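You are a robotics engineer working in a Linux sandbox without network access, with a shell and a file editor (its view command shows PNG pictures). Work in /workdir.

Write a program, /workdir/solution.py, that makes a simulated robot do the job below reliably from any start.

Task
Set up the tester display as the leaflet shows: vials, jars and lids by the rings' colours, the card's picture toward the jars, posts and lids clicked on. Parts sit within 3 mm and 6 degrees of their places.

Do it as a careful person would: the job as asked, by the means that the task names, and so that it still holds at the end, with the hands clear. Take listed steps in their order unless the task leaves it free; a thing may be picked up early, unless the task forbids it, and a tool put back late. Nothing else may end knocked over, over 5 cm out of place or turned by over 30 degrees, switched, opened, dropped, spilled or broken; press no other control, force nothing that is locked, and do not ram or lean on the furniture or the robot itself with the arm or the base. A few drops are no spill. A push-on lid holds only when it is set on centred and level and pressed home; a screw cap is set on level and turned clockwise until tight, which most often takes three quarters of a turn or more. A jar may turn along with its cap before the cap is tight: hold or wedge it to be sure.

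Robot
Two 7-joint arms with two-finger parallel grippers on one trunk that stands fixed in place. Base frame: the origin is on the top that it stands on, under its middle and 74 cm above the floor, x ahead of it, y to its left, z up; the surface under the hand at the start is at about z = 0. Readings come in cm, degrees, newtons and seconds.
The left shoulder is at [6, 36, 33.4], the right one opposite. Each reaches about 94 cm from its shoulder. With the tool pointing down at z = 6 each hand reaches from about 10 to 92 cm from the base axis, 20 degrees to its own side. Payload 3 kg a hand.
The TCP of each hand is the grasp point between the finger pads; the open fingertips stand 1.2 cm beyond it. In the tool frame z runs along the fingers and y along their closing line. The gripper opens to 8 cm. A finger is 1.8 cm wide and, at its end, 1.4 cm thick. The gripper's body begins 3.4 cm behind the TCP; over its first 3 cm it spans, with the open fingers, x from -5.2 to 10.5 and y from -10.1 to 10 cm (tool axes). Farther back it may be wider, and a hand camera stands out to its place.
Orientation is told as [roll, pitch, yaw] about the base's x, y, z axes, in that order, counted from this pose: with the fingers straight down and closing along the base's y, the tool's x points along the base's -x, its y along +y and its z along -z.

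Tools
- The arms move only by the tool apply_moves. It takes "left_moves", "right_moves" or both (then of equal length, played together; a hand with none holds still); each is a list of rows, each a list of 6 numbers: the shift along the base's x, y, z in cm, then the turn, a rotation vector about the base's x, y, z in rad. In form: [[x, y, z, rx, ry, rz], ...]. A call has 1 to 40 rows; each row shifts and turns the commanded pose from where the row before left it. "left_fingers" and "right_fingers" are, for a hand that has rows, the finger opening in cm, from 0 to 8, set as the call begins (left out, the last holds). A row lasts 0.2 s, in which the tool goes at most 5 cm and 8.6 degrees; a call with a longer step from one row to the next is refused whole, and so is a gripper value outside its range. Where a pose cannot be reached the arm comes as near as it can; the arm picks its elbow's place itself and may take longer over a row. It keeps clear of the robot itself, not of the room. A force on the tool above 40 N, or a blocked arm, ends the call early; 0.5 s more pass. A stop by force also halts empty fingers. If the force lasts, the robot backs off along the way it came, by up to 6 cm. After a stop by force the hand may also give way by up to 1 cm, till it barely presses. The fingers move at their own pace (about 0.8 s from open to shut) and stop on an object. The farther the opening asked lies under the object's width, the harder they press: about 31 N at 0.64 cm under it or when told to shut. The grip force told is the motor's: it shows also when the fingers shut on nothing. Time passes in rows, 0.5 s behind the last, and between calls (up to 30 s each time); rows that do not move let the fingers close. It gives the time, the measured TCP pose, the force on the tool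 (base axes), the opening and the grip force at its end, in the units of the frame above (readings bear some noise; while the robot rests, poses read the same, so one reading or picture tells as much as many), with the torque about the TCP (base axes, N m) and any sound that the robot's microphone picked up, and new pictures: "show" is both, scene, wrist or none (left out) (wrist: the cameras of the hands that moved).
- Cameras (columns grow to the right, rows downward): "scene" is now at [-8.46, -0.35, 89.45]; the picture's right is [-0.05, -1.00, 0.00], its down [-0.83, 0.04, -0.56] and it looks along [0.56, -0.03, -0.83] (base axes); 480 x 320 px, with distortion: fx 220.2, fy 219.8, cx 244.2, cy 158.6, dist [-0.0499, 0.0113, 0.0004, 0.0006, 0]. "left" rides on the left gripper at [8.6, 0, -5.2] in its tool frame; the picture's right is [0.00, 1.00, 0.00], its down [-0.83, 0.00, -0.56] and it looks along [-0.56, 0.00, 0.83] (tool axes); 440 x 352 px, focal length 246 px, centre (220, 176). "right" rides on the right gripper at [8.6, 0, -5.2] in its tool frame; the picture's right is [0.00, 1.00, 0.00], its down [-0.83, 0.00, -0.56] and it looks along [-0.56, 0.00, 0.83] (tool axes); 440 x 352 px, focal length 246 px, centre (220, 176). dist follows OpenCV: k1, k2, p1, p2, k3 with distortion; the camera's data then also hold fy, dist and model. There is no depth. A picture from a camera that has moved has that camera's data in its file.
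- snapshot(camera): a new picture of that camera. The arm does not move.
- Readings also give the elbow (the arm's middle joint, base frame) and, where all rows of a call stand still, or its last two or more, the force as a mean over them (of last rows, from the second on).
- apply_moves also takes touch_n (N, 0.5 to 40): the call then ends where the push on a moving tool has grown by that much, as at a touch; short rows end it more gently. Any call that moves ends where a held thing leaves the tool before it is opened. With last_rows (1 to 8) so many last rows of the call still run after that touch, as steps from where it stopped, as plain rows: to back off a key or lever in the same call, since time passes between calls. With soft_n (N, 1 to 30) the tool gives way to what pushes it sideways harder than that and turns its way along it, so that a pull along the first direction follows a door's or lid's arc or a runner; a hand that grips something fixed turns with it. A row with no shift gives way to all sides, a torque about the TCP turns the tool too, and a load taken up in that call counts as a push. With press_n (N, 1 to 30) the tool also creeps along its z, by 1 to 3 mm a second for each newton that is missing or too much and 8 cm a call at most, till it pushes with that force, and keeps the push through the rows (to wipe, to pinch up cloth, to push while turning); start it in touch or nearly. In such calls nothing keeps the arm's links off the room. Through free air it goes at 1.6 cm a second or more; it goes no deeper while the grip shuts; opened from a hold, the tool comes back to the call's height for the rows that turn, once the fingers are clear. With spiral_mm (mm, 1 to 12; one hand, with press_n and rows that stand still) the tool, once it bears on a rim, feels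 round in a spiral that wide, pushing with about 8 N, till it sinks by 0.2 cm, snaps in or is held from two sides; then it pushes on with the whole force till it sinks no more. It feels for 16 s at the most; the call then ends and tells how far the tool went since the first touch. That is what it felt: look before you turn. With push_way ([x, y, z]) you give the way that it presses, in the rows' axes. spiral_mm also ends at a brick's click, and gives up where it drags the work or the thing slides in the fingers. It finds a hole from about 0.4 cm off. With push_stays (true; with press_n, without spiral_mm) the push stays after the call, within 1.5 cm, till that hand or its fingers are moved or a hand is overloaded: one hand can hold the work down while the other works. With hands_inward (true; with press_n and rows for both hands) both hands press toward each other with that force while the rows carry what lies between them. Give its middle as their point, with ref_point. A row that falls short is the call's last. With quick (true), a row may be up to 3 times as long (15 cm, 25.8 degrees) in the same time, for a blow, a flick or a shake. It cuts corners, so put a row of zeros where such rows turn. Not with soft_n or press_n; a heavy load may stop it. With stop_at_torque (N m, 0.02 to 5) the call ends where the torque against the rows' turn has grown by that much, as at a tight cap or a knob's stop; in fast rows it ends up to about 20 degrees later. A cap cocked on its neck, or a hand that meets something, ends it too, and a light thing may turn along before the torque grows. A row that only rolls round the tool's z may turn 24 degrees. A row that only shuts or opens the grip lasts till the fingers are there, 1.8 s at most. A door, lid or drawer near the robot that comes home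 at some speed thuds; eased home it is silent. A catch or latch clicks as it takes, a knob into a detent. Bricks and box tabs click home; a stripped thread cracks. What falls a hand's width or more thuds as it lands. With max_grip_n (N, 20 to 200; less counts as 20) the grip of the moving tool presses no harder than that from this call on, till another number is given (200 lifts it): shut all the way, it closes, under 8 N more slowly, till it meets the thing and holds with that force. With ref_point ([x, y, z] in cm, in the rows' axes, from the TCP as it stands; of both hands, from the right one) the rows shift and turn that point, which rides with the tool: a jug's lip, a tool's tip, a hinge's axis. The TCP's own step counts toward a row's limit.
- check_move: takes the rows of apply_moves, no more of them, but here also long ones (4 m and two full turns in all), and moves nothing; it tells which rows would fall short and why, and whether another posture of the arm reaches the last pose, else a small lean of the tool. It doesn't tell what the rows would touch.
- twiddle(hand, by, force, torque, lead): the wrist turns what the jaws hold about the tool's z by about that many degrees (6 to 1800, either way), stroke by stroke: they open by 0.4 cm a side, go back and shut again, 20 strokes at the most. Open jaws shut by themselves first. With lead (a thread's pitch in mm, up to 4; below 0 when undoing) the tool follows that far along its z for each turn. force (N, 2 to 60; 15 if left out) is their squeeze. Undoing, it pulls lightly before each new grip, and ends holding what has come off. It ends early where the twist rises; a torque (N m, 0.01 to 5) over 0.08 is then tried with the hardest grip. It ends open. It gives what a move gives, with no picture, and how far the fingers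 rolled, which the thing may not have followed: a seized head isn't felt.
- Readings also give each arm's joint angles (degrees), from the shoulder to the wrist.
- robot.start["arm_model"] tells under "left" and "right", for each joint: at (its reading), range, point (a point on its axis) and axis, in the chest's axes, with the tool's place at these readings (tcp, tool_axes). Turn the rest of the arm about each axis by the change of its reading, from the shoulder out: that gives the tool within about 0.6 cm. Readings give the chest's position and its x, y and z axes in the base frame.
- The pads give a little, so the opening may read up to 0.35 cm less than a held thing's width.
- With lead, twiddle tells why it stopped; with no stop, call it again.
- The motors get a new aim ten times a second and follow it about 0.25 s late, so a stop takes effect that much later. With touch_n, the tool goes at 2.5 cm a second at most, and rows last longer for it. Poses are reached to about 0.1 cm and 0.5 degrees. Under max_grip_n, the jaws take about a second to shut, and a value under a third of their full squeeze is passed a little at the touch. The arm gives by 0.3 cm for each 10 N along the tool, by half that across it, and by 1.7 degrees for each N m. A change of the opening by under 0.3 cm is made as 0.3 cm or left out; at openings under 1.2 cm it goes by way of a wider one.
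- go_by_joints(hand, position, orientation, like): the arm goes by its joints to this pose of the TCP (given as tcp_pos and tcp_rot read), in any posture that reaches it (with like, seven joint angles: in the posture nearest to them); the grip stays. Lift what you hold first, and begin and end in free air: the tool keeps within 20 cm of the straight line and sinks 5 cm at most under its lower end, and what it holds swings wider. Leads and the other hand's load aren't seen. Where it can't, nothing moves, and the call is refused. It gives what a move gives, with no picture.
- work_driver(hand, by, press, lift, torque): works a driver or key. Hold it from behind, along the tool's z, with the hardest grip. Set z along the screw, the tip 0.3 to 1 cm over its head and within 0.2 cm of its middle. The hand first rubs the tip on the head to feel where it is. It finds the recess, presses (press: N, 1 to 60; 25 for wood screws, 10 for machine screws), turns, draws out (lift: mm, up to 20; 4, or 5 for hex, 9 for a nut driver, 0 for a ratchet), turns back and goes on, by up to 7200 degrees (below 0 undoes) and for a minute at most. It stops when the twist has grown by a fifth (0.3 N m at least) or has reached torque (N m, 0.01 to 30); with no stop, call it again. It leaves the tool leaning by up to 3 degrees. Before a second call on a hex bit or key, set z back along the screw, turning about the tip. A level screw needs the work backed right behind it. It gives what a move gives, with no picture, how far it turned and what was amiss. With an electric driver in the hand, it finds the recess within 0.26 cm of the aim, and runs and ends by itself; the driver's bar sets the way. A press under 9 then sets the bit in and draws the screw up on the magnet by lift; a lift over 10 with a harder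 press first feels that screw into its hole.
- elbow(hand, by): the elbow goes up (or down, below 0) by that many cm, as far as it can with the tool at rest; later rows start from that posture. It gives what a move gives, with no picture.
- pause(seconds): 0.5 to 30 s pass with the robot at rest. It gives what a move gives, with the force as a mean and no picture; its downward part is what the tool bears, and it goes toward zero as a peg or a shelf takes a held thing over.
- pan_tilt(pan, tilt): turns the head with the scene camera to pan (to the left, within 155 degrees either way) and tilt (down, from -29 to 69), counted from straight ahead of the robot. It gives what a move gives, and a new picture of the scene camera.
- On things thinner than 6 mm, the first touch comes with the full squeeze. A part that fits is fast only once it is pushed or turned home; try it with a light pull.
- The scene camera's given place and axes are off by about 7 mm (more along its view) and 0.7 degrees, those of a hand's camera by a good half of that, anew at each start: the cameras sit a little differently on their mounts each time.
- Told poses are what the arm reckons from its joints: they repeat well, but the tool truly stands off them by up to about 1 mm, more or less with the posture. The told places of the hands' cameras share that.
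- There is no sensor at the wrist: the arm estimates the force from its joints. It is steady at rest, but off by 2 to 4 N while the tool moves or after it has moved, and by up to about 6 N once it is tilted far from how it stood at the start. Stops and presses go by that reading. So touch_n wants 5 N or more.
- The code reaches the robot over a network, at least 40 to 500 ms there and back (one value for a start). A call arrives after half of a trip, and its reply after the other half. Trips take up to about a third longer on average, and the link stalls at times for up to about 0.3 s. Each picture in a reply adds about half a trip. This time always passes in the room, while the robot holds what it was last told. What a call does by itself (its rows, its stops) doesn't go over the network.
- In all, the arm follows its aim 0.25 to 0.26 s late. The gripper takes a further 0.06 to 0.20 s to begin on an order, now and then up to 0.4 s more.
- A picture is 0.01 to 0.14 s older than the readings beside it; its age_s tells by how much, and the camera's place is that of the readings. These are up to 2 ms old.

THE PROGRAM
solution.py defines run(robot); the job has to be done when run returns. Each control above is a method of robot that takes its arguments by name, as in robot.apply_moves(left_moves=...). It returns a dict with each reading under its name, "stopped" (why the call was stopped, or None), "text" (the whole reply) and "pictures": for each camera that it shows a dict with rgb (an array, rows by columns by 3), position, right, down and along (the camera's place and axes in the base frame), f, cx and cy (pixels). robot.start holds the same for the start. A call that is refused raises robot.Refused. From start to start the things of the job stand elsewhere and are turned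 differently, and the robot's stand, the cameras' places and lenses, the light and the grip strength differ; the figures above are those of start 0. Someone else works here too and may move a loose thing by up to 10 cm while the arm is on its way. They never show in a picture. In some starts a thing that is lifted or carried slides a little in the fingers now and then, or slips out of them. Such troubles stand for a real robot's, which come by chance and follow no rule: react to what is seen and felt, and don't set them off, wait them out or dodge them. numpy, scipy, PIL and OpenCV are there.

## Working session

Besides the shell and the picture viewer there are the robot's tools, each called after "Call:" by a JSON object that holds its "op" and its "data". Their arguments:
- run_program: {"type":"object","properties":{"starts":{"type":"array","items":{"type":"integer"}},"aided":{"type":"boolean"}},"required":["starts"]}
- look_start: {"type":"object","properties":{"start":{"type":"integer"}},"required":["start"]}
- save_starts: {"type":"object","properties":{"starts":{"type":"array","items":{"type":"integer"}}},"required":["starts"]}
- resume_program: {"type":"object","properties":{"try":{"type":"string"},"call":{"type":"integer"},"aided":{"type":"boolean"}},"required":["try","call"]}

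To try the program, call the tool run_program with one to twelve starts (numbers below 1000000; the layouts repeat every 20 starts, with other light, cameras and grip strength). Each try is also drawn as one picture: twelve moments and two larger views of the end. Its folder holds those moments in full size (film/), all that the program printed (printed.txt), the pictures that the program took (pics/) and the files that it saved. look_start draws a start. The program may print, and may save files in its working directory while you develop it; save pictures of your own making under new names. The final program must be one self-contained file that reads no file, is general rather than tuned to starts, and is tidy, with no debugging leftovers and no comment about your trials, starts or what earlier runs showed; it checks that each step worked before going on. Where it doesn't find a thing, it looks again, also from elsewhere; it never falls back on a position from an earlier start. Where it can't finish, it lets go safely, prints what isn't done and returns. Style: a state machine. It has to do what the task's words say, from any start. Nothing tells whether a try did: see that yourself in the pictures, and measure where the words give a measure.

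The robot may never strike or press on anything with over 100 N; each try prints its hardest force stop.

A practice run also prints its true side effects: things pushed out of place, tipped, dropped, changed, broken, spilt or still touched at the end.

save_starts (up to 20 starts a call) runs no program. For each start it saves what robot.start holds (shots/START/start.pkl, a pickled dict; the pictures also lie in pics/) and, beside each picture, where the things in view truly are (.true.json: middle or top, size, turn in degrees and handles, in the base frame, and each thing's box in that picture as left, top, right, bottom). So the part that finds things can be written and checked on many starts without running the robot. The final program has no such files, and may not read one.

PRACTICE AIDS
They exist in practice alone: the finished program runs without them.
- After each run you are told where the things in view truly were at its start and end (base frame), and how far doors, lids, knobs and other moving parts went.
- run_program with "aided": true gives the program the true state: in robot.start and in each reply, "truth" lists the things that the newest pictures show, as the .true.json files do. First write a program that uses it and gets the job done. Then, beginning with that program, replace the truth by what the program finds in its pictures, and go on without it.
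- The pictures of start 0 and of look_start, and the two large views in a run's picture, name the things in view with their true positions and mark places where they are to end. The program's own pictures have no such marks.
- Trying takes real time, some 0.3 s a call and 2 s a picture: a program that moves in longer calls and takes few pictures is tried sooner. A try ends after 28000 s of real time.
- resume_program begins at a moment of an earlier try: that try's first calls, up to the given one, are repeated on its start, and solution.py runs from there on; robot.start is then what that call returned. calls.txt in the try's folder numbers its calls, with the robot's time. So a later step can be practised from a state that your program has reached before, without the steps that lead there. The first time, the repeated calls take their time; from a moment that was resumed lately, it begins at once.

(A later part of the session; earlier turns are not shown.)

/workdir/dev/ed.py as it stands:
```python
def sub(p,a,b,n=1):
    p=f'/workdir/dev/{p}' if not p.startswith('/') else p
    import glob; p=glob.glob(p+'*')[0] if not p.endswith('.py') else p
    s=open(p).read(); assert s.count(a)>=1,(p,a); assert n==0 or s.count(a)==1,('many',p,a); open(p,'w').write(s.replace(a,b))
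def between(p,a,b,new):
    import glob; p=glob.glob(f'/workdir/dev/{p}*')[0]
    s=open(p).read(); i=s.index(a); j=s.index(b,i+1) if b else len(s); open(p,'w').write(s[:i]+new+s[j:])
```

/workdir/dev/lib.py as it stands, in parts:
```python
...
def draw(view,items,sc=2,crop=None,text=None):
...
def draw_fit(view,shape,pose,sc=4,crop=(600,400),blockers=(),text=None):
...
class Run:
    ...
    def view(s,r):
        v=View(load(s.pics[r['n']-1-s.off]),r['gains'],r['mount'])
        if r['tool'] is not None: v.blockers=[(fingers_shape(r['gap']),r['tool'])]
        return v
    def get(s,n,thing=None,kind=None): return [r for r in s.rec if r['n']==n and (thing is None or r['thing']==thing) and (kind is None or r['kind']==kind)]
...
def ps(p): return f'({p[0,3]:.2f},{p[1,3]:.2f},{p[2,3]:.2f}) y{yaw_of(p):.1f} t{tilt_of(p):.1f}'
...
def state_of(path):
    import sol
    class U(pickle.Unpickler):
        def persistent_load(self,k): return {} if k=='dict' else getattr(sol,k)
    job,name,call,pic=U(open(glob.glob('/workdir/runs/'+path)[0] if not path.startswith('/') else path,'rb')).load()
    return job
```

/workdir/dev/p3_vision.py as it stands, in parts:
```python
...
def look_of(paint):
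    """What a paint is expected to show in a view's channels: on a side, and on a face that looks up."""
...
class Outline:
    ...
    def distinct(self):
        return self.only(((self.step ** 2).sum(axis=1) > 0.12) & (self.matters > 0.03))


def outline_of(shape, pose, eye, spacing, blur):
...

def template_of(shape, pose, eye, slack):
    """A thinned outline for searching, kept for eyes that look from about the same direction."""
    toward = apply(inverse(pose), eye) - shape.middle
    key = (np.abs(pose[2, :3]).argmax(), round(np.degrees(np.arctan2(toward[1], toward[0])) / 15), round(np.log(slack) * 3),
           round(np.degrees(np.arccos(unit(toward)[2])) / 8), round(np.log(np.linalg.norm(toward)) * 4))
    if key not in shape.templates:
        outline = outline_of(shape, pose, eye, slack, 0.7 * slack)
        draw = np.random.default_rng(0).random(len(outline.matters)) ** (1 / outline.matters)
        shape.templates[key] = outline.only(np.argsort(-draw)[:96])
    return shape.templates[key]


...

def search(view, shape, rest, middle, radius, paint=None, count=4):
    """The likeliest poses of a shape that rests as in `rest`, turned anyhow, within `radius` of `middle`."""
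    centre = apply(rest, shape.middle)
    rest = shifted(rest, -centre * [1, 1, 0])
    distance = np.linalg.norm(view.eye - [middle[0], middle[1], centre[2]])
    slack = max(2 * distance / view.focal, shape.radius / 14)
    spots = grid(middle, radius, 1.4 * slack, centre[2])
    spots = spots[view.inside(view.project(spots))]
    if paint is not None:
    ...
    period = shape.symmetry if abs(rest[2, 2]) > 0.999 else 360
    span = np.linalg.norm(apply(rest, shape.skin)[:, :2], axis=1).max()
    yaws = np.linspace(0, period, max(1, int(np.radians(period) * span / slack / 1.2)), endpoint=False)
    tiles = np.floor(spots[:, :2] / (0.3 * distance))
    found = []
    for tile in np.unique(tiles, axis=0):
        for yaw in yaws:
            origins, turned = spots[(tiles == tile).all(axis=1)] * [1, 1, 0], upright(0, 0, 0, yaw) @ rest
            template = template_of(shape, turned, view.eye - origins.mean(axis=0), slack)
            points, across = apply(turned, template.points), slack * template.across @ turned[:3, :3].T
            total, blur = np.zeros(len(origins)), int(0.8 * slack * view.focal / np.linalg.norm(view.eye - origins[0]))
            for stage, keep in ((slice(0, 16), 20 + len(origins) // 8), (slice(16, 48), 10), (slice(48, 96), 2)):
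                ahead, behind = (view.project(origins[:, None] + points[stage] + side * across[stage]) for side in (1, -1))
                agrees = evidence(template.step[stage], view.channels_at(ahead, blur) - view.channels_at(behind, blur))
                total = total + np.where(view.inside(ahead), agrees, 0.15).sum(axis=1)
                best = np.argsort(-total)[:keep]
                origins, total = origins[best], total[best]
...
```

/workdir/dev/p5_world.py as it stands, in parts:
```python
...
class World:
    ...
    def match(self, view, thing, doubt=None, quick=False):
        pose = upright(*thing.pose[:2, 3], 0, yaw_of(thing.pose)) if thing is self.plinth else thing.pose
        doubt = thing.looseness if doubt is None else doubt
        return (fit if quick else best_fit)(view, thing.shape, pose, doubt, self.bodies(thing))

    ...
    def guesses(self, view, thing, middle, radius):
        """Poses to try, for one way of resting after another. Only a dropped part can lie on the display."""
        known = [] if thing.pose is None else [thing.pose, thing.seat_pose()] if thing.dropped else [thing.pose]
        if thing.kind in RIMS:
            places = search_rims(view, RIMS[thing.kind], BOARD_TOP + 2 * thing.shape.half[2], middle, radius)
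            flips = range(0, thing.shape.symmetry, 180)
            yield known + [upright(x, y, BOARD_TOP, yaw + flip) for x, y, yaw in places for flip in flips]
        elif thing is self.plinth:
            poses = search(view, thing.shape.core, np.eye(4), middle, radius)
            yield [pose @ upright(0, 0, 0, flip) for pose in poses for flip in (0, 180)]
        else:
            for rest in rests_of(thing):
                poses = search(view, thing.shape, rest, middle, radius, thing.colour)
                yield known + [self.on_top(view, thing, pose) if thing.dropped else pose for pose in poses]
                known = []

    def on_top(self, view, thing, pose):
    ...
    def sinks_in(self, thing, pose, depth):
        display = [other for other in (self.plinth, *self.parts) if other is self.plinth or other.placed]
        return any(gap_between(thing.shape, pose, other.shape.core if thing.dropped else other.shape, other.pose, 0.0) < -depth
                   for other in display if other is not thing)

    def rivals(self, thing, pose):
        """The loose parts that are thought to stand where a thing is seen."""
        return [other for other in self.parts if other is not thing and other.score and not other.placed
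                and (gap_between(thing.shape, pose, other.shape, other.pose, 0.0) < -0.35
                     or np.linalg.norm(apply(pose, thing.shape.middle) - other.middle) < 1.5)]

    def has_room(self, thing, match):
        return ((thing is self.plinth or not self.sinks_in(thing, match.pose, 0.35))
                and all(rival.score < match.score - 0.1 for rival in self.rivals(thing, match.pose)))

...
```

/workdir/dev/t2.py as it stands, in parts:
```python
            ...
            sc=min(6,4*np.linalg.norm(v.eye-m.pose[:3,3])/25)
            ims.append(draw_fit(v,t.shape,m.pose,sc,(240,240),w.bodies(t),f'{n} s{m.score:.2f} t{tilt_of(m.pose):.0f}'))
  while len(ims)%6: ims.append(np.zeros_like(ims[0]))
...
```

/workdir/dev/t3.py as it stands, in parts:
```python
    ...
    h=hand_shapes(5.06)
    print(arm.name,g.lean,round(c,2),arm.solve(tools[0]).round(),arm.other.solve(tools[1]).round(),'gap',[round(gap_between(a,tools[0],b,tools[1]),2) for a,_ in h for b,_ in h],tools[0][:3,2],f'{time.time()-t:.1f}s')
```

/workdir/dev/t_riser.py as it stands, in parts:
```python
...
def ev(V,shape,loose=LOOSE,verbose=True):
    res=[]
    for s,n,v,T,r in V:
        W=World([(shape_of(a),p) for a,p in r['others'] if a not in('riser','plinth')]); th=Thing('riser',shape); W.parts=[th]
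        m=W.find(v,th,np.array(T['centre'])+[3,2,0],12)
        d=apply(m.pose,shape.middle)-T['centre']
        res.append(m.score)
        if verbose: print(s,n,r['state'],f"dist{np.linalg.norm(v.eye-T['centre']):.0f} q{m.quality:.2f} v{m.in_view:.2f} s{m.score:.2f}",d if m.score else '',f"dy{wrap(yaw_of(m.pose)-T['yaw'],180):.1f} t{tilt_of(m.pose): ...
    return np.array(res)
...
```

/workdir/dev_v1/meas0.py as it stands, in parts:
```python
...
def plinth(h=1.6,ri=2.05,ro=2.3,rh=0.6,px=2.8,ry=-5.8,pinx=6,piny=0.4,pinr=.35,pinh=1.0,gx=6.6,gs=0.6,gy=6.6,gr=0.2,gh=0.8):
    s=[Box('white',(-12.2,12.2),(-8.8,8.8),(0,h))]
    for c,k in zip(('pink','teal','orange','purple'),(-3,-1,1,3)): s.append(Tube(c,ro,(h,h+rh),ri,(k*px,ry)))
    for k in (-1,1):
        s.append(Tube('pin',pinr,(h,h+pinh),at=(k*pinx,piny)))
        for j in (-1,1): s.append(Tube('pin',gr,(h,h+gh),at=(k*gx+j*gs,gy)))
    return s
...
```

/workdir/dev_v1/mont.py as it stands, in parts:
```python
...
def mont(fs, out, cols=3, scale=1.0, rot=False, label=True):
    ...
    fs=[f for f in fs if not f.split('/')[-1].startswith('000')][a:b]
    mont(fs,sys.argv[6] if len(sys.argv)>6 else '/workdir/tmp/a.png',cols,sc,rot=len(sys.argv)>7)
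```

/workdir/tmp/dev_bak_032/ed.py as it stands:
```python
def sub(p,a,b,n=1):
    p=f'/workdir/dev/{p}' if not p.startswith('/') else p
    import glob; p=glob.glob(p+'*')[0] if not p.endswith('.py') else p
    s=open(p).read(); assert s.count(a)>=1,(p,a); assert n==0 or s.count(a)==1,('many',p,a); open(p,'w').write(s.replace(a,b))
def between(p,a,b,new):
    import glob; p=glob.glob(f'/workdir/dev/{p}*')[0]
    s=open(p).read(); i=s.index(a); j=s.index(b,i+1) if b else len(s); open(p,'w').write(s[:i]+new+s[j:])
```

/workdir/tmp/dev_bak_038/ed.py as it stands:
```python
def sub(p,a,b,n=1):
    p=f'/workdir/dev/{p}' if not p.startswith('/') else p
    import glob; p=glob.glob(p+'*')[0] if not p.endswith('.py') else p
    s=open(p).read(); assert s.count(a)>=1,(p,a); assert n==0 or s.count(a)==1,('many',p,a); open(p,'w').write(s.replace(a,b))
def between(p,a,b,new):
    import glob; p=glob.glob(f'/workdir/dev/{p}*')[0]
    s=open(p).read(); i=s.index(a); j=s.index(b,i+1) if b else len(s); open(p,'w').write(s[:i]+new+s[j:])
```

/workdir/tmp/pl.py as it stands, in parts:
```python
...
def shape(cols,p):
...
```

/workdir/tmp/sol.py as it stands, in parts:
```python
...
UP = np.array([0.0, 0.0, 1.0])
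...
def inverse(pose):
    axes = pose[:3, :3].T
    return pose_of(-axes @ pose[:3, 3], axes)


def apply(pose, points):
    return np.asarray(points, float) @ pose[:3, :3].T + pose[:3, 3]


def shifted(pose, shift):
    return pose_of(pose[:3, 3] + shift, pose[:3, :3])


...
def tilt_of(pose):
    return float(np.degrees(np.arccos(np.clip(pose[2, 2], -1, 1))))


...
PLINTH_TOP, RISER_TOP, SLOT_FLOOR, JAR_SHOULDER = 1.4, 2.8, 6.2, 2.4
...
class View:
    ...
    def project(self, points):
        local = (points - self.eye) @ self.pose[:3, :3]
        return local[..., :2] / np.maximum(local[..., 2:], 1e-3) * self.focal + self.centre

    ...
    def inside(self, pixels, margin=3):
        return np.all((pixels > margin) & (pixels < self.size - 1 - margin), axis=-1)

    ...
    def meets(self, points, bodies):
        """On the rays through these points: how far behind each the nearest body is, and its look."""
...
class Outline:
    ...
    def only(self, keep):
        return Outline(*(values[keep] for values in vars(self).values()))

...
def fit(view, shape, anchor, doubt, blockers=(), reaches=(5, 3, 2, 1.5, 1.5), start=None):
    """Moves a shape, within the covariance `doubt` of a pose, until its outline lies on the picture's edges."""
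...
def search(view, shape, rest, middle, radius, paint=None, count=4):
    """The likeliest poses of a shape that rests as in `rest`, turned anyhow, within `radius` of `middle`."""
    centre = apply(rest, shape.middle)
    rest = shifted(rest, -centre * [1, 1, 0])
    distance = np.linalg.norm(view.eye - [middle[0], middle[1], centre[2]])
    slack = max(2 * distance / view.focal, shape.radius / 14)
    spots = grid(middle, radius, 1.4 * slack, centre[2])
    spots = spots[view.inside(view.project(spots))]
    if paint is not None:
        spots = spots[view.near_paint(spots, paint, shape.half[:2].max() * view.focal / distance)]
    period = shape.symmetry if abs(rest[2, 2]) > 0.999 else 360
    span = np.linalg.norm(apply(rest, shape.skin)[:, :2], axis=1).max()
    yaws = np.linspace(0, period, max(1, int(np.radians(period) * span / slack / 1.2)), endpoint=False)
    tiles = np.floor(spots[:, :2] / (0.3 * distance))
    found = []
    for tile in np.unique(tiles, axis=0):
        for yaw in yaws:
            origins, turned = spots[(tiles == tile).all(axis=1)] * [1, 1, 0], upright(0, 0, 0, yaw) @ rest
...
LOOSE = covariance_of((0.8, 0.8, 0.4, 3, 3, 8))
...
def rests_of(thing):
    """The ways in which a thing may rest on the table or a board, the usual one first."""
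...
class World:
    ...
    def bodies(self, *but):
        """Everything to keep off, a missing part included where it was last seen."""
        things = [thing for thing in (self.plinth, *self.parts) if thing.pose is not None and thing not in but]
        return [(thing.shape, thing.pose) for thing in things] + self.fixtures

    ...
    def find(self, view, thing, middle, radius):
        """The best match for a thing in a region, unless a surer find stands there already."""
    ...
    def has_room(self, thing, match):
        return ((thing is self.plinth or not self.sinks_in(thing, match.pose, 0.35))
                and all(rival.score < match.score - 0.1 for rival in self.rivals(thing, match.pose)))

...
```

```bash
cd /workdir/dev && cat > /tmp/e1.py <<'EOF'
from ed import *
sub('p5','''        return ((thing is self.plinth or not self.sinks_in(thing, match.pose, 0.35))
                and all(rival.score < match.score - 0.1 for rival in self.rivals(thing, match.pose)))''',
'''        twins = [other for other in self.parts if other.placed and other.kind == thing.kind and other is not thing]
        return ((thing is self.plinth or not self.sinks_in(thing, match.pose, 0.35))
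                and all(np.linalg.norm(apply(match.pose, thing.shape.middle) - twin.middle) > 1.5 for twin in twins)
                and all(rival.score < match.score - 0.1 for rival in self.rivals(thing, match.pose)))''')
sub('p3','''def template_of(shape, pose, eye, slack):''','''def template_of(shape, pose, eye, slack, ground):''')
sub('p3','''round(np.log(np.linalg.norm(toward)) * 4))''','''round(np.log(np.linalg.norm(toward)) * 4), ground)''')
sub('p3','''        outline = outline_of(shape, pose, eye, slack, 0.7 * slack)
''','''        outline = outline_of(shape, pose, eye, slack, 0.7 * slack)
        if ground:
            outline.looks[np.isinf(outline.depth)] = look_of(ground)[1]
            outline = outline.distinct()
''')
sub('p3','''def search(view, shape, rest, middle, radius, paint=None, count=4):''','''def search(view, shape, rest, middle, radius, paint=None, ground=None, count=4):''')
sub('p3','''view.eye - origins.mean(axis=0), slack)''','''view.eye - origins.mean(axis=0), slack, ground)''')
sub('p5','''                poses = search(view, thing.shape, rest, middle, radius, thing.colour)
''','''                poses = search(view, thing.shape, rest, middle, radius, thing.colour)
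                if thing.dropped and not thing.colour and np.linalg.norm((self.plinth.middle - middle)[:2]) < radius + 14:
                    poses += search(view, thing.shape, shifted(rest, PLINTH_TOP * UP), self.plinth.middle, 14.0, ground="white")
''')
EOF
python3 /tmp/e1.py 2>&1 || (cp /tmp/e1.py ./e1_tmp.py && python3 e1_tmp.py; rm e1_tmp.py); grep -n "ground" p3_vision.py p5_world.py; grep -n "TROUBLE\|==" /workdir/runs/042_start91/log.txt | head -60
```

```text
Traceback (most recent call last):
  File "/tmp/e1.py", line 1, in <module>
    from ed import *
ModuleNotFoundError: No module named 'ed'
p3_vision.py:307:def template_of(shape, pose, eye, slack, ground):
p3_vision.py:311:           round(np.degrees(np.arccos(unit(toward)[2])) / 8), round(np.log(np.linalg.norm(toward)) * 4), ground)
p3_vision.py:314:        if ground:
p3_vision.py:315:            outline.looks[np.isinf(outline.depth)] = look_of(ground)[1]
p3_vision.py:351:def search(view, shape, rest, middle, radius, paint=None, ground=None, count=4):
p3_vision.py:369:            template = template_of(shape, turned, view.eye - origins.mean(axis=0), slack, ground)
p5_world.py:184:                    poses += search(view, thing.shape, shifted(rest, PLINTH_TOP * UP), self.plinth.middle, 14.0, ground="white")
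p5_world.py:272:    """Points on the table or a board around which the view shows nothing but even ground."""
1:[  0     0s r   0] == survey_table None 
7:[  5     7s r  13] == calibrate_cameras None 
50:[ 37    72s r  88] == find_parts None 
140:[ 69   134s r 182] == choose_part None 
143:[ 69   134s r 182] == approach post 
154:[ 75   144s r 191] == grasp post 
158:[ 78   149s r 196] == carry post 
161:[ 80   154s r 203] !! TROUBLE carry post the left hand was stopped: stopped in row 15 (left hand): the held thing left the tool; the commanded pose is now the measured one
162:[ 80   154s r 203] == recover post h7.78 off [0.06 0.37]
166:[ 83   158s r 207] == choose_part post 
167:[ 83   158s r 207] == find_parts post 
191:[ 98   228s r 369] == choose_part post 
194:[ 98   228s r 370] == approach post 
209:[106   284s r 438] !! TROUBLE approach post it is not where it was
210:[106   284s r 438] == recover post 
213:[108   301s r 450] == choose_part post 
214:[108   301s r 451] == find_parts post 
255:[140   454s r 762] == choose_part post 
258:[140   454s r 762] == approach post 
270:[147   496s r 793] == grasp post 
274:[150   501s r 798] == carry post 
277:[152   506s r 805] == align post 
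285:[155   509s r 812] == insert post 
289:[158   513s r 818] == press post h0.14 off [ 0.06 -0.01]
294:[162   520s r 830] == release post h0.00 off [0.11 0.02]
297:[164   522s r 832] == verify post h-0.10 off [0.11 0.  ]
301:[165   522s r 833] == choose_part post 
303:[165   522s r 833] == size_up post 
310:[170   534s r 871] !! TROUBLE size_up post it is not where it was
311:[170   534s r 871] == recover post 
314:[172   550s r 881] == choose_part post 
315:[172   550s r 881] == find_parts post 
360:[208   732s r1216] == choose_part post 
362:[208   732s r1216] == approach post 
374:[214   742s r1238] == grasp post 
378:[217   758s r1250] == carry post 
381:[219   762s r1256] == align post 
424:[240   787s r1309] !! TROUBLE align post the display is not seen where it stood
425:[240   787s r1309] == recover post h13.79 off [-7.71  3.98]
427:[241   788s r1310] == draw_back post 
432:[242   788s r1313] == carry post 
434:[243   793s r1321] !! TROUBLE carry post the right hand was stopped: stopped in row 15 (right hand): the held thing left the tool; the commanded pose is now the measured one
435:[243   793s r1321] == recover post h9.41 off [-2.74  1.79]
439:[246   798s r1325] == choose_part post 
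440:[246   798s r1325] == find_parts post 
447:[250   805s r1368] == choose_part post 
449:[250   805s r1368] == approach post 
463:[257   854s r1417] == grasp post 
467:[260   870s r1430] == carry post 
470:[262   873s r1434] == align post 
513:[283   901s r1488] !! TROUBLE align post the display is not seen where it stood
514:[283   901s r1488] == recover post h6.62 off [ 8.13 -4.73]
516:[284   902s r1489] == draw_back post 
522:[286   904s r1494] == carry post 
525:[288   912s r1523] == align post 
566:[311   958s r1639] !! TROUBLE align post the display is not seen where it stood
567:[311   958s r1639] == recover post h7.08 off [ 5.25 -3.04]
569:[312   959s r1641] == draw_back post 
575:[314   961s r1645] == put_back post 
582:[320   976s r1667] == choose_part post 
```

```bash
cd /workdir/dev && sed -n 167,215p /workdir/runs/042_start91/log.txt | cut -c1-200; cat > t1.py <<'EOF'
from lib import *
R=Run('042_start91')
job=state_of('042_start91/state_0083.pkl'); W=job.world
post=[p for p in W.parts if p.kind=='post' and p.dropped][0]
ims=[]
for n in sorted({r['n'] for r in R.rec if r['thing']=='post' and 17<=r['n']<=50 and r['kind']=='find'}):
    r=R.get(n,'post','find')[0]; v=R.view(r)
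    t=time.time(); m=W.find(v,post,W.plinth.middle*[1,1,0],27.0)
    print(n,f'q{m.quality:.2f} v{m.in_view:.2f} s{m.score:.2f}',ps(m.pose),f'{time.time()-t:.1f}s', 'old',round(r['q'],2), v.inside(v.project(W.plinth.middle)))
    if m.score: ims.append(draw_fit(v,post.shape,m.pose,3,(400,300),W.bodies(post),f'{n} s{m.score:.2f}'))
cv2.imwrite('/workdir/tmp/a.png',mont(ims,3))
EOF
cat mont.py; python3 t1.py
```

```text
[ 83   158s r 207] == find_parts post 
[ 84   162s r 209]     go_by l 0  [42.12, 61.21, 42.02] [-0.2, 0.0, 35.0] F [1.5, -1.4, 1.0] g 0.6 J [-34, -22, -1, 128, 0, 73, 0] ez 65.8  
[ 85   164s r 211]     go_by r 0  [42.08, -10.32, 33.91] [0.0, 18.0, 59.9] F [3.2, 0.5, -1.5] g 8.0 J [35, -8, 3, 124, -6, 80, -20] ez 65.88  
[ 86   166s r 212]     apply r 2 {'right_fingers': 8.0} [42.01, -10.36, 29.68] [0.0, 18.1, 60.0] F [0.4, -1.1, 1.5] g 8.0 J [35, -6, 3, 129, -7, 74, -19] ez 65.69  
[ 87   166s r 213]     pic 20 right
[ 87   166s r 231]   find 20 post q0.00 v0.00 
[ 87   166s r 231]   find 20 pink jar q0.00 v0.00 
[ 87   166s r 231]   find 20 orange jar q0.95 v1.00 (51.94,15.77,0.47) y3.2 t1.1
[ 87   166s r 247]   find 20 post q0.00 v0.00 
[ 87   166s r 247]   find 20 pink jar q0.00 v0.00 
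[ 88   197s r 267]     apply r 2  [42.01, -10.34, 33.99] [0.0, 18.0, 60.0] F [1.5, 0.8, -0.7] g 8.0 J [35, -8, 4, 125, -6, 80, -20] ez 65.89  
[ 89   200s r 269]     go_by r 0  [42.05, -61.26, 41.92] [0.3, 0.0, -35.2] F [1.0, 1.2, 0.2] g 8.0 J [-34, -22, -1, 128, 0, 73, 0] ez 65.82  
[ 90   200s r 270]     pic 21 scene
[ 91   203s r 273]     go_by l 0  [48.07, 23.89, 34.01] [-0.1, 17.9, 89.9] F [0.7, 0.4, 1.1] g 0.6 J [9, -21, 0, 141, 21, 58, 89] ez 65.89  
[ 92   205s r 274]     apply l 1 {'left_fingers': 8.0} [48.12, 23.88, 31.27] [-0.2, 18.0, 89.8] F [0.7, 0.2, 1.6] g 8.0 J [10, -19, 1, 144, 22, 54, 87] ez 66.01  
[ 93   205s r 275]     pic 22 left
[ 93   205s r 291]   find 22 post q0.00 v0.00 
[ 94   220s r 301]     apply l 1  [48.06, 23.96, 34.06] [0.0, 17.9, 90.0] F [-0.6, 0.0, 1.0] g 8.0 J [9, -21, 1, 141, 21, 59, 89] ez 65.9  
[ 95   223s r 303]     go_by l 0  [42.03, 61.29, 41.99] [-0.1, -0.3, 35.1] F [-1.7, -1.1, 0.5] g 8.0 J [-34, -22, -1, 128, 0, 73, 0] ez 65.81  
[ 96   228s r 306]     go_by r 0  [53.02, -39.5, 33.96] [0.2, 18.0, 150.1] F [1.5, 0.9, 2.5] g 8.0 J [-1, -21, -2, 144, -14, 41, -143] ez 65.93  
[ 97   228s r 307]     apply r 1 {'right_fingers': 8.0} [53.02, -39.49, 31.2] [0.2, 18.0, 150.0] F [0.9, 1.3, 2.4] g 8.0 J [-1, -18, -2, 147, -15, 37, -142] ez 65.98  
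[ 98   228s r 307]     pic 23 right
[ 98   228s r 330]   find 23 post q0.67 v0.87 (39.44,-35.86,0.14) y82.5 t3.5
[ 98   228s r 369]   find 23 post q0.67 v0.87 (39.44,-35.86,0.14) y82.5 t3.5
[ 98   228s r 369] == choose_part post 
[ 98   228s r 369]   plan post (40.94,30.53,0.51) y90.1 t0.2 ('right', (6.0, 1.8, 0.0, 0.0, 0.0, 0.0, 0.0), 90, -29, np.float64(1.0)) 0.0s
[ 98   228s r 370]   plan post (39.44,-35.86,0.14) y-97.5 t3.5 ('left', (6.0, 2.6, 0.0, 90, 0.0, 0.0, 0.4), 172, -119, np.float64(2.86)) 0.5s
[ 98   228s r 370] == approach post 
[ 98   228s r 370]   plan post (39.44,-35.86,0.14) y-97.5 t3.5 ('left', (6.0, 2.6, 0.0, 90, 0.0, 0.0, 0.4), 172, -119, np.float64(2.86)) 0.5s
[ 99   259s r 390]     apply r 1  [53.01, -39.5, 34.03] [0.1, 18.0, 150.1] F [3.4, 0.9, 1.9] g 8.0 J [0, -21, -2, 144, -14, 41, -143] ez 65.9  
[100   264s r 394]     go_by r 0  [41.98, -61.2, 41.96] [-0.2, -0.2, -34.9] F [0.0, -0.5, 0.2] g 8.0 J [-35, -22, 0, 129, 0, 73, 0] ez 65.81  
[101   267s r 396]     go_by l 0  [38.09, -33.81, 33.92] [-1.4, 3.1, 172.5] F [-0.3, -2.5, 1.1] g 8.0 J [65, 48, 2, 45, -5, 87, -120] ez 48.3  
[102   269s r 398]     apply l 4 {'left_fingers': 8.0} [39.1, -35.92, 18.19] [-1.3, 3.0, 172.6] F [0.6, 0.6, 0.5] g 8.0 J [64, 58, 4, 50, -7, 71, -119] ez 43.11  
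[103   269s r 398]     pic 24 left
[103   269s r 399]   match 24 post q0.47 v0.93 (39.15,-35.51,1.75) y-91.4 t5.3 d [-0.3   0.35  1.61]
[103   269s r 409]   find 24 post q0.00 v0.00 
[103   269s r 409]   plan post (39.15,-35.51,1.75) y-91.4 t5.3 ('left', (6.4, 1.8, 0.0, 0.0, 15, 0.0, 0.6), -91, 151, np.float64(5.65)) 0.4s
[104   282s r 418]     apply l 15  [39.77, -35.79, 18.28] [-4.9, -13.0, -89.9] F [0.4, 0.4, 0.7] g 8.0 J [66, 50, -4, 68, 17, 54, -36] ez 47.51  
[105   284s r 419]     apply l 5 {'left_fingers': 2.4} [39.65, -35.83, 12.03] [-5.0, -12.9, -90.0] F [0.2, -0.7, 2.2] g 2.36 J [65, 55, -3, 68, 17, 49, -37] ez 44.78  
[106   284s r 420]     pic 25 left
[106   284s r 420]   match 25 post q0.16 v0.98 (39.23,-35.77,1.60) y-86.2 t4.1 d [ 0.09 -0.26 -0.15]
[106   284s r 438]   find 25 post q0.00 v0.00 
[106   284s r 438] !! TROUBLE approach post it is not where it was
[106   284s r 438] == recover post 
[107   299s r 448]     apply l 1 {'left_fingers': 2.96} [39.64, -35.82, 12.03] [-5.0, -12.9, -90.0] F [0.2, -0.7, 2.3] g 2.96 J [65, 55, -3, 68, 17, 49, -37] ez 44.78  
[108   301s r 450]     apply l 11  [39.69, -35.8, 34.0] [-4.9, -12.8, -90.0] F [1.2, -0.6, 1.1] g 2.96 J [65, 45, -5, 53, 14, 74, -32] ez 49.88  
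[108   301s r 450] == choose_part post 
[108   301s r 451] == find_parts post 
[109   305s r 453]     go_by l 0  [41.97, 61.29, 42.04] [-0.1, -0.2, 34.8] F [0.7, -1.6, 0.7] g 2.96 J [-34, -22, -1, 128, 0, 73, 0] ez 65.79  
import sys, cv2, numpy as np, glob
def mont(fs, out, cols=3, scale=1.0, rot=False, label=True):
    ims=[]
    for f in fs:
        im=cv2.imread(f) if isinstance(f,str) else f
        if rot: im=im[::-1,::-1].copy()
        if im.shape[:2]!=(352,440) and isinstance(f,str): im=cv2.resize(im,(440,352))
        if scale!=1: im=cv2.resize(im,None,fx=scale,fy=scale,interpolation=cv2.INTER_CUBIC)
        if label and isinstance(f,str): cv2.putText(im,f.split('/')[-1][:-4],(4,16),0,0.5,(0,0,255),1)
        ims.append(im)
    while len(ims)%cols: ims.append(np.zeros_like(ims[0]))
    cv2.imwrite(out,np.vstack([np.hstack(ims[i:i+cols]) for i in range(0,len(ims),cols)]))
if __name__=='__main__':
    run=sys.argv[1]; a,b=int(sys.argv[2]),int(sys.argv[3])
    cols=int(sys.argv[4]) if len(sys.argv)>4 else 3
    sc=float(sys.argv[5]) if len(sys.argv)>5 else 1
    fs=sorted(glob.glob(glob.glob(f'/workdir/runs/{run}*')[0]+'/pics/*.png'))
    fs=[f for f in fs if not f.split('/')[-1].startswith('000')][a:b]
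    mont(fs,sys.argv[6] if len(sys.argv)>6 else '/workdir/tmp/a.png',cols,sc,rot=len(sys.argv)>7)
20 q0.00 v0.00 s0.00 (0.00,0.00,0.00) y0.0 t0.0 34.3s old 0.0 True
22 q0.00 v0.00 s0.00 (0.00,0.00,0.00) y0.0 t0.0 7.4s old 0.0 False
23 q0.00 v0.00 s0.00 (0.00,0.00,0.00) y0.0 t0.0 14.1s old 0.67 True
24 q0.00 v0.00 s0.00 (0.00,0.00,0.00) y0.0 t0.0 11.9s old 0.0 False
25 q0.00 v0.00 s0.00 (0.00,0.00,0.00) y0.0 t0.0 5.1s old 0.0 False
26 q0.00 v0.00 s0.00 (0.00,0.00,0.00) y0.0 t0.0 9.1s old 0.0 True
28 q0.74 v1.00 s0.74 (44.35,-2.84,2.18) y86.6 t87.4 8.6s old 0.0 True
29 q0.00 v0.00 s0.00 (0.00,0.00,0.00) y0.0 t0.0 8.4s old 0.0 True
30 q0.00 v0.00 s0.00 (0.00,0.00,0.00) y0.0 t0.0 3.4s old 0.0 False
31 q0.00 v0.00 s0.00 (0.00,0.00,0.00) y0.0 t0.0 4.3s old 0.0 False
32 q0.00 v0.00 s0.00 (0.00,0.00,0.00) y0.0 t0.0 7.8s old 0.0 False
33 q0.00 v0.00 s0.00 (0.00,0.00,0.00) y0.0 t0.0 5.7s old 0.66 False
39 q0.00 v0.00 s0.00 (0.00,0.00,0.00) y0.0 t0.0 0.0s old 0.0 False
41 q0.79 v0.81 s0.73 (44.35,-2.49,2.55) y82.9 t90.7 9.6s old 0.0 True
42 q0.00 v0.00 s0.00 (0.00,0.00,0.00) y0.0 t0.0 5.8s old 0.0 False
43 q0.00 v0.00 s0.00 (0.00,0.00,0.00) y0.0 t0.0 2.7s old 0.0 False
44 q0.95 v0.86 s0.92 (54.97,-16.09,1.13) y150.2 t0.4 0.5s old 0.0 False
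45 q0.00 v0.00 s0.00 (0.00,0.00,0.00) y0.0 t0.0 4.4s old 0.0 False
46 q0.76 v1.00 s0.76 (44.13,-2.68,2.34) y88.6 t85.4 9.9s old 0.0 True
47 q0.84 v0.67 s0.67 (41.29,-1.92,2.79) y150.5 t89.4 5.9s old 0.0 False
48 q1.00 v1.00 s1.00 (54.66,-16.51,1.13) y150.3 t0.2 1.2s old 1.0 True
50 q0.00 v0.00 s0.00 (0.00,0.00,0.00) y0.0 t0.0 34.3s old 0.61 TrueTraceback (most recent call last):
  File "/workdir/dev/t1.py", line 11, in <module>
    cv2.imwrite('/workdir/tmp/a.png',mont(ims,3))
                                     ~~~~^^^^^^^
  File "/workdir/dev/mont.py", line 12, in mont
    cv2.imwrite(out,np.vstack([np.hstack(ims[i:i+cols]) for i in range(0,len(ims),cols)]))
    ~~~~~~~~~~~^^^^^^^^^^^^^^^^^^^^^^^^^^^^^^^^^^^^^^^^^^^^^^^^^^^^^^^^^^^^^^^^^^^^^^^^^^^
cv2.error: OpenCV(4.12.0) :-1: error: (-5:Bad argument) in function 'imwrite'
> Overload resolution failed:
>  - Expected 'filename' to be a str or path-like object
>  - Expected 'filename' to be a str or path-like object
```

```bash
cd /workdir/dev && cat > t1.py <<'EOF'
from lib import *
R=Run('042_start91')
job=state_of('042_start91/state_0083.pkl'); W=job.world
post=[p for p in W.parts if p.kind=='post' and p.dropped][0]
ims=[]
truthpose=None
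for n in (28,20,23,26,29,41):
    r=R.get(n,'post','find')[0]; v=R.view(r)
    if n==28:
        m=W.find(v,post,W.plinth.middle*[1,1,0],27.0); truthpose=m.pose
    m=fit(v,post.shape,truthpose,LOOSE,W.bodies(post),reaches=(7,4,3,2,1.5))
    print(n,f'q{m.quality:.2f} v{m.in_view:.2f} p{m.painted:.2f} s{m.score:.2f}',ps(m.pose),apply(m.pose,post.shape.skin)[:,2].min(), W.has_room(post,m))
    ims.append(draw_fit(v,post.shape,m.pose,4,(440,330),W.bodies(post),f'{n} s{m.score:.2f}'))
mont(ims,'/workdir/tmp/a.png',3)
EOF
python3 t1.py
```

```text
28 q0.80 v1.00 p1.00 s0.80 (44.41,-2.84,2.14) y89.4 t84.2 1.1437688745985781 True
20 q0.80 v1.00 p1.00 s0.80 (44.40,-2.49,2.33) y88.8 t86.8 1.3151441803663542 True
23 q0.58 v0.63 p1.00 s0.45 (44.05,-2.35,2.37) y83.8 t87.5 1.4006434435679131 True
26 q0.00 v0.00 p0.00 s0.00 (44.35,-2.84,2.18) y86.6 t87.4 1.1849704319878127 True
29 q0.00 v0.00 p0.00 s0.00 (44.12,-2.40,2.27) y81.6 t85.1 1.2273779672453253 True
41 q0.79 v0.82 p1.00 s0.74 (44.39,-2.89,2.08) y85.6 t87.9 1.0669764873309084 True
```

View /workdir/tmp/a.png

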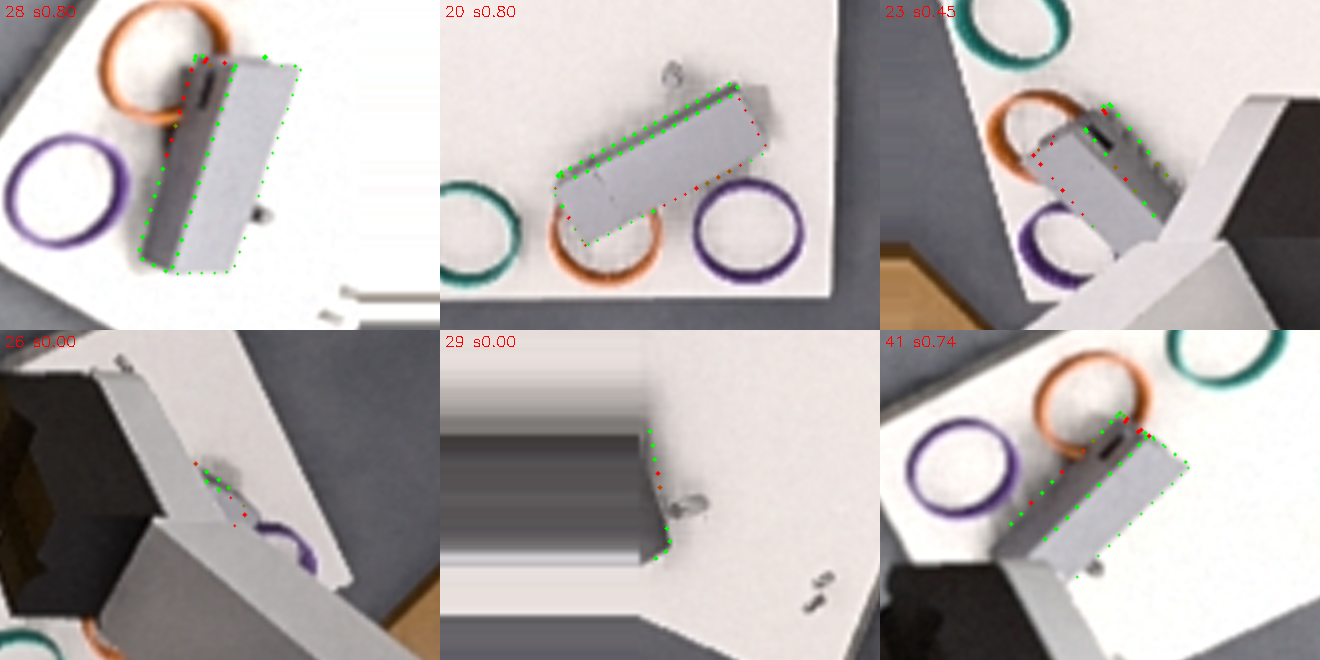

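```bash
cd /workdir/dev && cat > t1.py <<'EOF'
from lib import *
R=Run('042_start91')
job=state_of('042_start91/state_0083.pkl'); W=job.world
post=[p for p in W.parts if p.kind=='post' and p.dropped][0]
ims=[]
print(ps(W.plinth.pose))
for n in (20,28,41):
    r=R.get(n,'post','find')[0]; v=R.view(r)
    for rest in rests_of(post)[:3]:
        t=time.time()
        poses=search(v,post.shape,shifted(rest,PLINTH_TOP*UP),W.plinth.middle,14.0,ground='white',count=8)
        print(n,tilt_of(rest),f'{time.time()-t:.1f}s',[tuple(np.round(apply(inverse(W.plinth.pose),apply(p,post.shape.middle))[:2],1).tolist()) for p in poses])
        if n==20: ims.append(draw(v,[(post.shape,p) for p in poses[:4]],1.5))
mont(ims,'/workdir/tmp/a.png',3)
print(apply(inverse(W.plinth.pose),(44.4,1.3,2.5)))
EOF
python3 t1.py
```

```text
(52.05,-7.02,-0.00) y151.0 t0.0
20 0.0 0.8s [(-7.9, -10.0), (11.8, 0.4), (-7.1, -7.1), (8.4, 0.5), (-10.9, -7.3), (2.1, 10.8), (4.3, 10.5), (-4.2, 10.7)]
20 89.99999999999999 1.3s [(-7.2, -9.4), (13.0, -1.7), (-10.5, -9.8), (7.4, 10.1), (1.3, 10.3), (-12.7, -5.0), (-10.5, -9.8), (-11.4, -8.3)]
20 89.99999999999999 1.3s [(-9.5, -10.4), (-7.1, -10.1), (-10.3, -9.8), (13.5, -2.7), (-3.9, -6.8), (13.3, 1.2), (13.4, 4.8), (-10.1, -10.2)]
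28 0.0 0.3s [(-0.4, -9.6), (8.7, -7.5), (1.1, -12.3), (2.2, -14.2), (13.1, -0.2), (3.8, -9.6), (4.3, -9.4), (13.0, -3.3)]
28 89.99999999999999 0.4s [(5.4, -2.4), (5.2, -3.1), (1.0, -9.2), (6.2, -9.5), (5.4, -2.4), (5.9, -2.1), (-5.1, -9.5), (6.7, -9.2)]
28 89.99999999999999 0.4s [(5.1, -2.0), (5.6, -1.8), (2.3, -0.4), (3.1, -0.6), (8.2, -4.1), (5.9, -9.2), (-4.2, -9.1), (-4.6, -6.2)]
41 0.0 0.2s [(11.6, -1.2), (14.4, 1.7), (14.4, 1.7), (14.2, 1.0), (4.9, -9.9), (11.0, -0.2), (10.4, -3.7), (3.9, 9.2)]
41 89.99999999999999 0.5s [(12.0, 0.1), (13.2, 1.5), (14.3, 0.8), (12.7, -0.1), (13.5, 1.0), (10.6, 2.7), (13.0, 5.4), (1.5, -9.6)]
41 89.99999999999999 0.5s [(10.6, 2.6), (5.0, -1.8), (3.4, 11.9), (12.4, 1.6), (12.8, 5.8), (11.5, -0.2), (0.1, -1.3), (12.7, 1.1)]
[10.73 -3.56  2.51]
```

View /workdir/tmp/a.png

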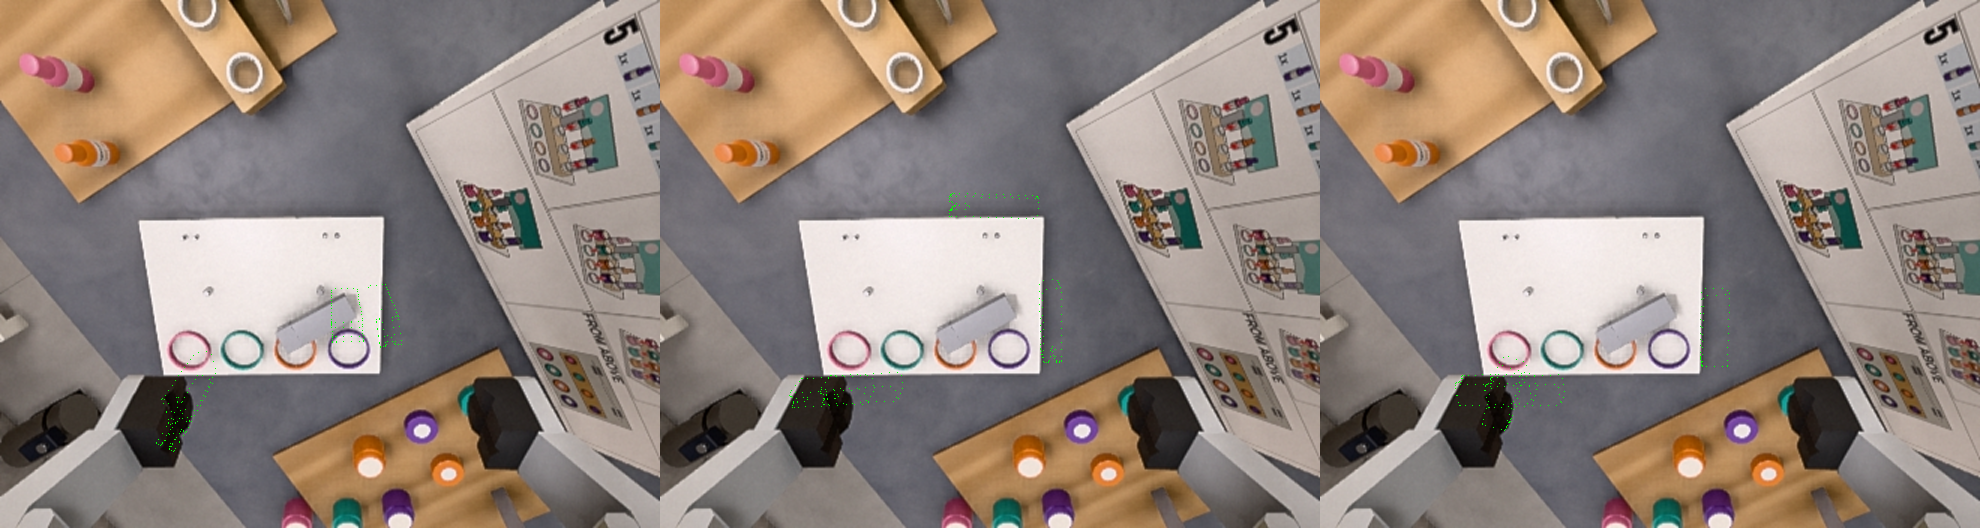

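```bash
cd /workdir/dev && cat > e1.py <<'EOF'
from ed import *
sub('p3','''def template_of(shape, pose, eye, slack, ground):''','''def template_of(shape, pose, eye, slack, on_white):''')
sub('p3','''round(np.log(np.linalg.norm(toward)) * 4), ground)''','''round(np.log(np.linalg.norm(toward)) * 4), on_white)''')
sub('p3','''        if ground:
            outline.looks[np.isinf(outline.depth)] = look_of(ground)[1]
''','''        if on_white:
            outline.looks[np.isinf(outline.depth)] = look_of("white")[1]
''')
sub('p3','''def search(view, shape, rest, middle, radius, paint=None, ground=None, count=4):
    """The likeliest poses of a shape that rests as in `rest`, turned anyhow, within `radius` of `middle`."""''',
'''def search(view, shape, rest, middle, radius, paint=None, plinth=None, count=4):
    """The likeliest poses of a shape that rests as in `rest`, turned anyhow, within `radius` of `middle`.

    Given the plinth's pose, it is sought against the white of that plinth's top only."""''')
sub('p3','''    if paint is not None:
        spots = spots[view.near_paint''','''    if plinth is not None:
        spots = spots[(np.abs(apply(inverse(plinth), spots)[:, :2]) < (11.0, 7.6)).all(axis=1)]
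        spots = spots[view.meets(spots, view.blockers)[0] > 0]
    if paint is not None:
        spots = spots[view.near_paint''')
sub('p3','''view.eye - origins.mean(axis=0), slack, ground)''','''view.eye - origins.mean(axis=0), slack, plinth is not None)''')
sub('p5','''                if thing.dropped and not thing.colour and np.linalg.norm((self.plinth.middle - middle)[:2]) < radius + 14:
                    poses += search(view, thing.shape, shifted(rest, PLINTH_TOP * UP), self.plinth.middle, 14.0, ground="white")
''','''                if thing.dropped and not thing.colour:
                    poses += search(view, thing.shape, shifted(rest, PLINTH_TOP * UP), middle, radius, plinth=self.plinth.pose)
''')
EOF
python3 e1.py; cat > t1.py <<'EOF'
from lib import *
R=Run('042_start91')
job=state_of('042_start91/state_0083.pkl'); W=job.world
post=[p for p in W.parts if p.kind=='post' and p.dropped][0]
ims=[]
print(ps(W.plinth.pose))
for n in (20,28,41,46,47,22):
    r=R.get(n,'post','find')[0]; v=R.view(r)
    for rest in rests_of(post)[:3]:
        t=time.time()
        poses=search(v,post.shape,shifted(rest,PLINTH_TOP*UP),W.plinth.middle,27.0,plinth=W.plinth.pose,count=8)
        print(n,tilt_of(rest),f'{time.time()-t:.1f}s',[tuple(np.round(apply(inverse(W.plinth.pose),apply(p,post.shape.middle))[:2],1).tolist()) for p in poses])
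    t=time.time(); m=W.find(v,post,W.plinth.middle*[1,1,0],27.0)
    print(n,f'q{m.quality:.2f} v{m.in_view:.2f} s{m.score:.2f}',ps(m.pose),f'{time.time()-t:.1f}s')
EOF
python3 t1.py
```

```text
(52.05,-7.02,-0.00) y151.0 t0.0
20 0.0 0.4s [(-7.1, -7.0), (-6.9, -6.4), (-7.2, -7.6), (-9.6, -5.0), (9.0, 0.4), (4.0, -3.8), (9.1, -2.4), (0.1, 0.5)]
20 89.99999999999999 0.9s [(-7.5, -7.2), (-5.9, -4.8), (-10.7, -7.0), (6.5, -5.5), (6.9, -7.2), (-5.8, -2.3), (-2.7, -0.6), (5.0, -3.8)]
20 89.99999999999999 1.1s [(-3.8, -6.5), (8.3, -2.8), (-3.0, -7.1), (7.7, 0.9), (8.3, -2.8), (10.2, -6.3), (-2.6, -6.8), (-1.6, -6.8)]
20 q0.00 v0.00 s0.00 (0.00,0.00,0.00) y0.0 t0.0 31.7s
28 0.0 0.1s [(9.1, -7.5), (9.6, -7.3), (-1.8, -6.3), (8.1, -6.9), (-2.7, -6.8), (9.8, -6.5), (3.0, -3.1), (3.5, -4.0)]
28 89.99999999999999 0.4s [(5.3, -2.7), (5.3, -2.7), (5.6, -3.2), (5.4, -3.9), (5.6, -3.2), (5.8, -2.4), (6.9, -4.3), (6.1, -2.9)]
28 89.99999999999999 0.4s [(5.2, -1.7), (5.5, -2.2), (5.3, -2.9), (5.3, -2.9), (5.5, -2.2), (3.2, -0.3), (0.5, -1.1), (1.9, -0.3)]
28 q0.74 v1.00 s0.74 (44.34,-2.84,2.18) y86.0 t88.1 10.5s
41 0.0 0.1s [(4.8, 6.8), (4.8, 6.8), (6.2, -7.1), (9.6, -6.5), (5.0, 7.5), (1.8, 6.4), (8.1, -6.1), (-4.5, -2.9)]
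41 89.99999999999999 0.3s [(5.7, -2.4), (5.0, -3.4), (6.0, -2.9), (5.5, -3.1), (4.7, -2.9), (6.7, -6.5), (5.3, -5.2), (6.3, -4.7)]
41 89.99999999999999 0.3s [(5.4, -2.1), (0.7, -0.7), (2.5, -0.4), (-0.4, -1.3), (-7.1, -2.3), (4.4, -2.6), (6.9, -1.2), (7.9, -6.6)]
41 q0.80 v0.81 s0.73 (44.35,-2.43,2.60) y82.9 t90.7 10.2s
46 0.0 0.1s [(-10.9, 3.5), (2.4, -6.9), (2.7, -7.4), (-10.4, 3.8), (1.1, -7.0), (2.1, -6.4), (1.6, -6.7), (0.3, -6.7)]
46 89.99999999999999 0.4s [(5.2, -2.4), (4.7, -2.7), (5.3, -3.8), (1.3, -1.7), (1.1, -2.6), (5.1, -4.6), (1.4, -3.1), (4.8, -5.5)]
46 89.99999999999999 0.3s [(5.5, -1.7), (5.5, -1.7), (5.2, -1.2), (0.7, -7.3), (4.0, -0.4), (5.6, -4.5), (1.8, -1.6), (1.2, -7.0)]
46 q0.75 v1.00 s0.75 (44.15,-2.67,2.36) y88.6 t85.4 12.0s
47 0.0 0.0s []
47 89.99999999999999 0.0s []
47 89.99999999999999 0.0s []
47 q0.00 v0.00 s0.00 (0.00,0.00,0.00) y0.0 t0.0 4.1s
22 0.0 0.0s []
22 89.99999999999999 0.0s []
22 89.99999999999999 0.0s []
22 q0.00 v0.00 s0.00 (0.00,0.00,0.00) y0.0 t0.0 4.3s
```

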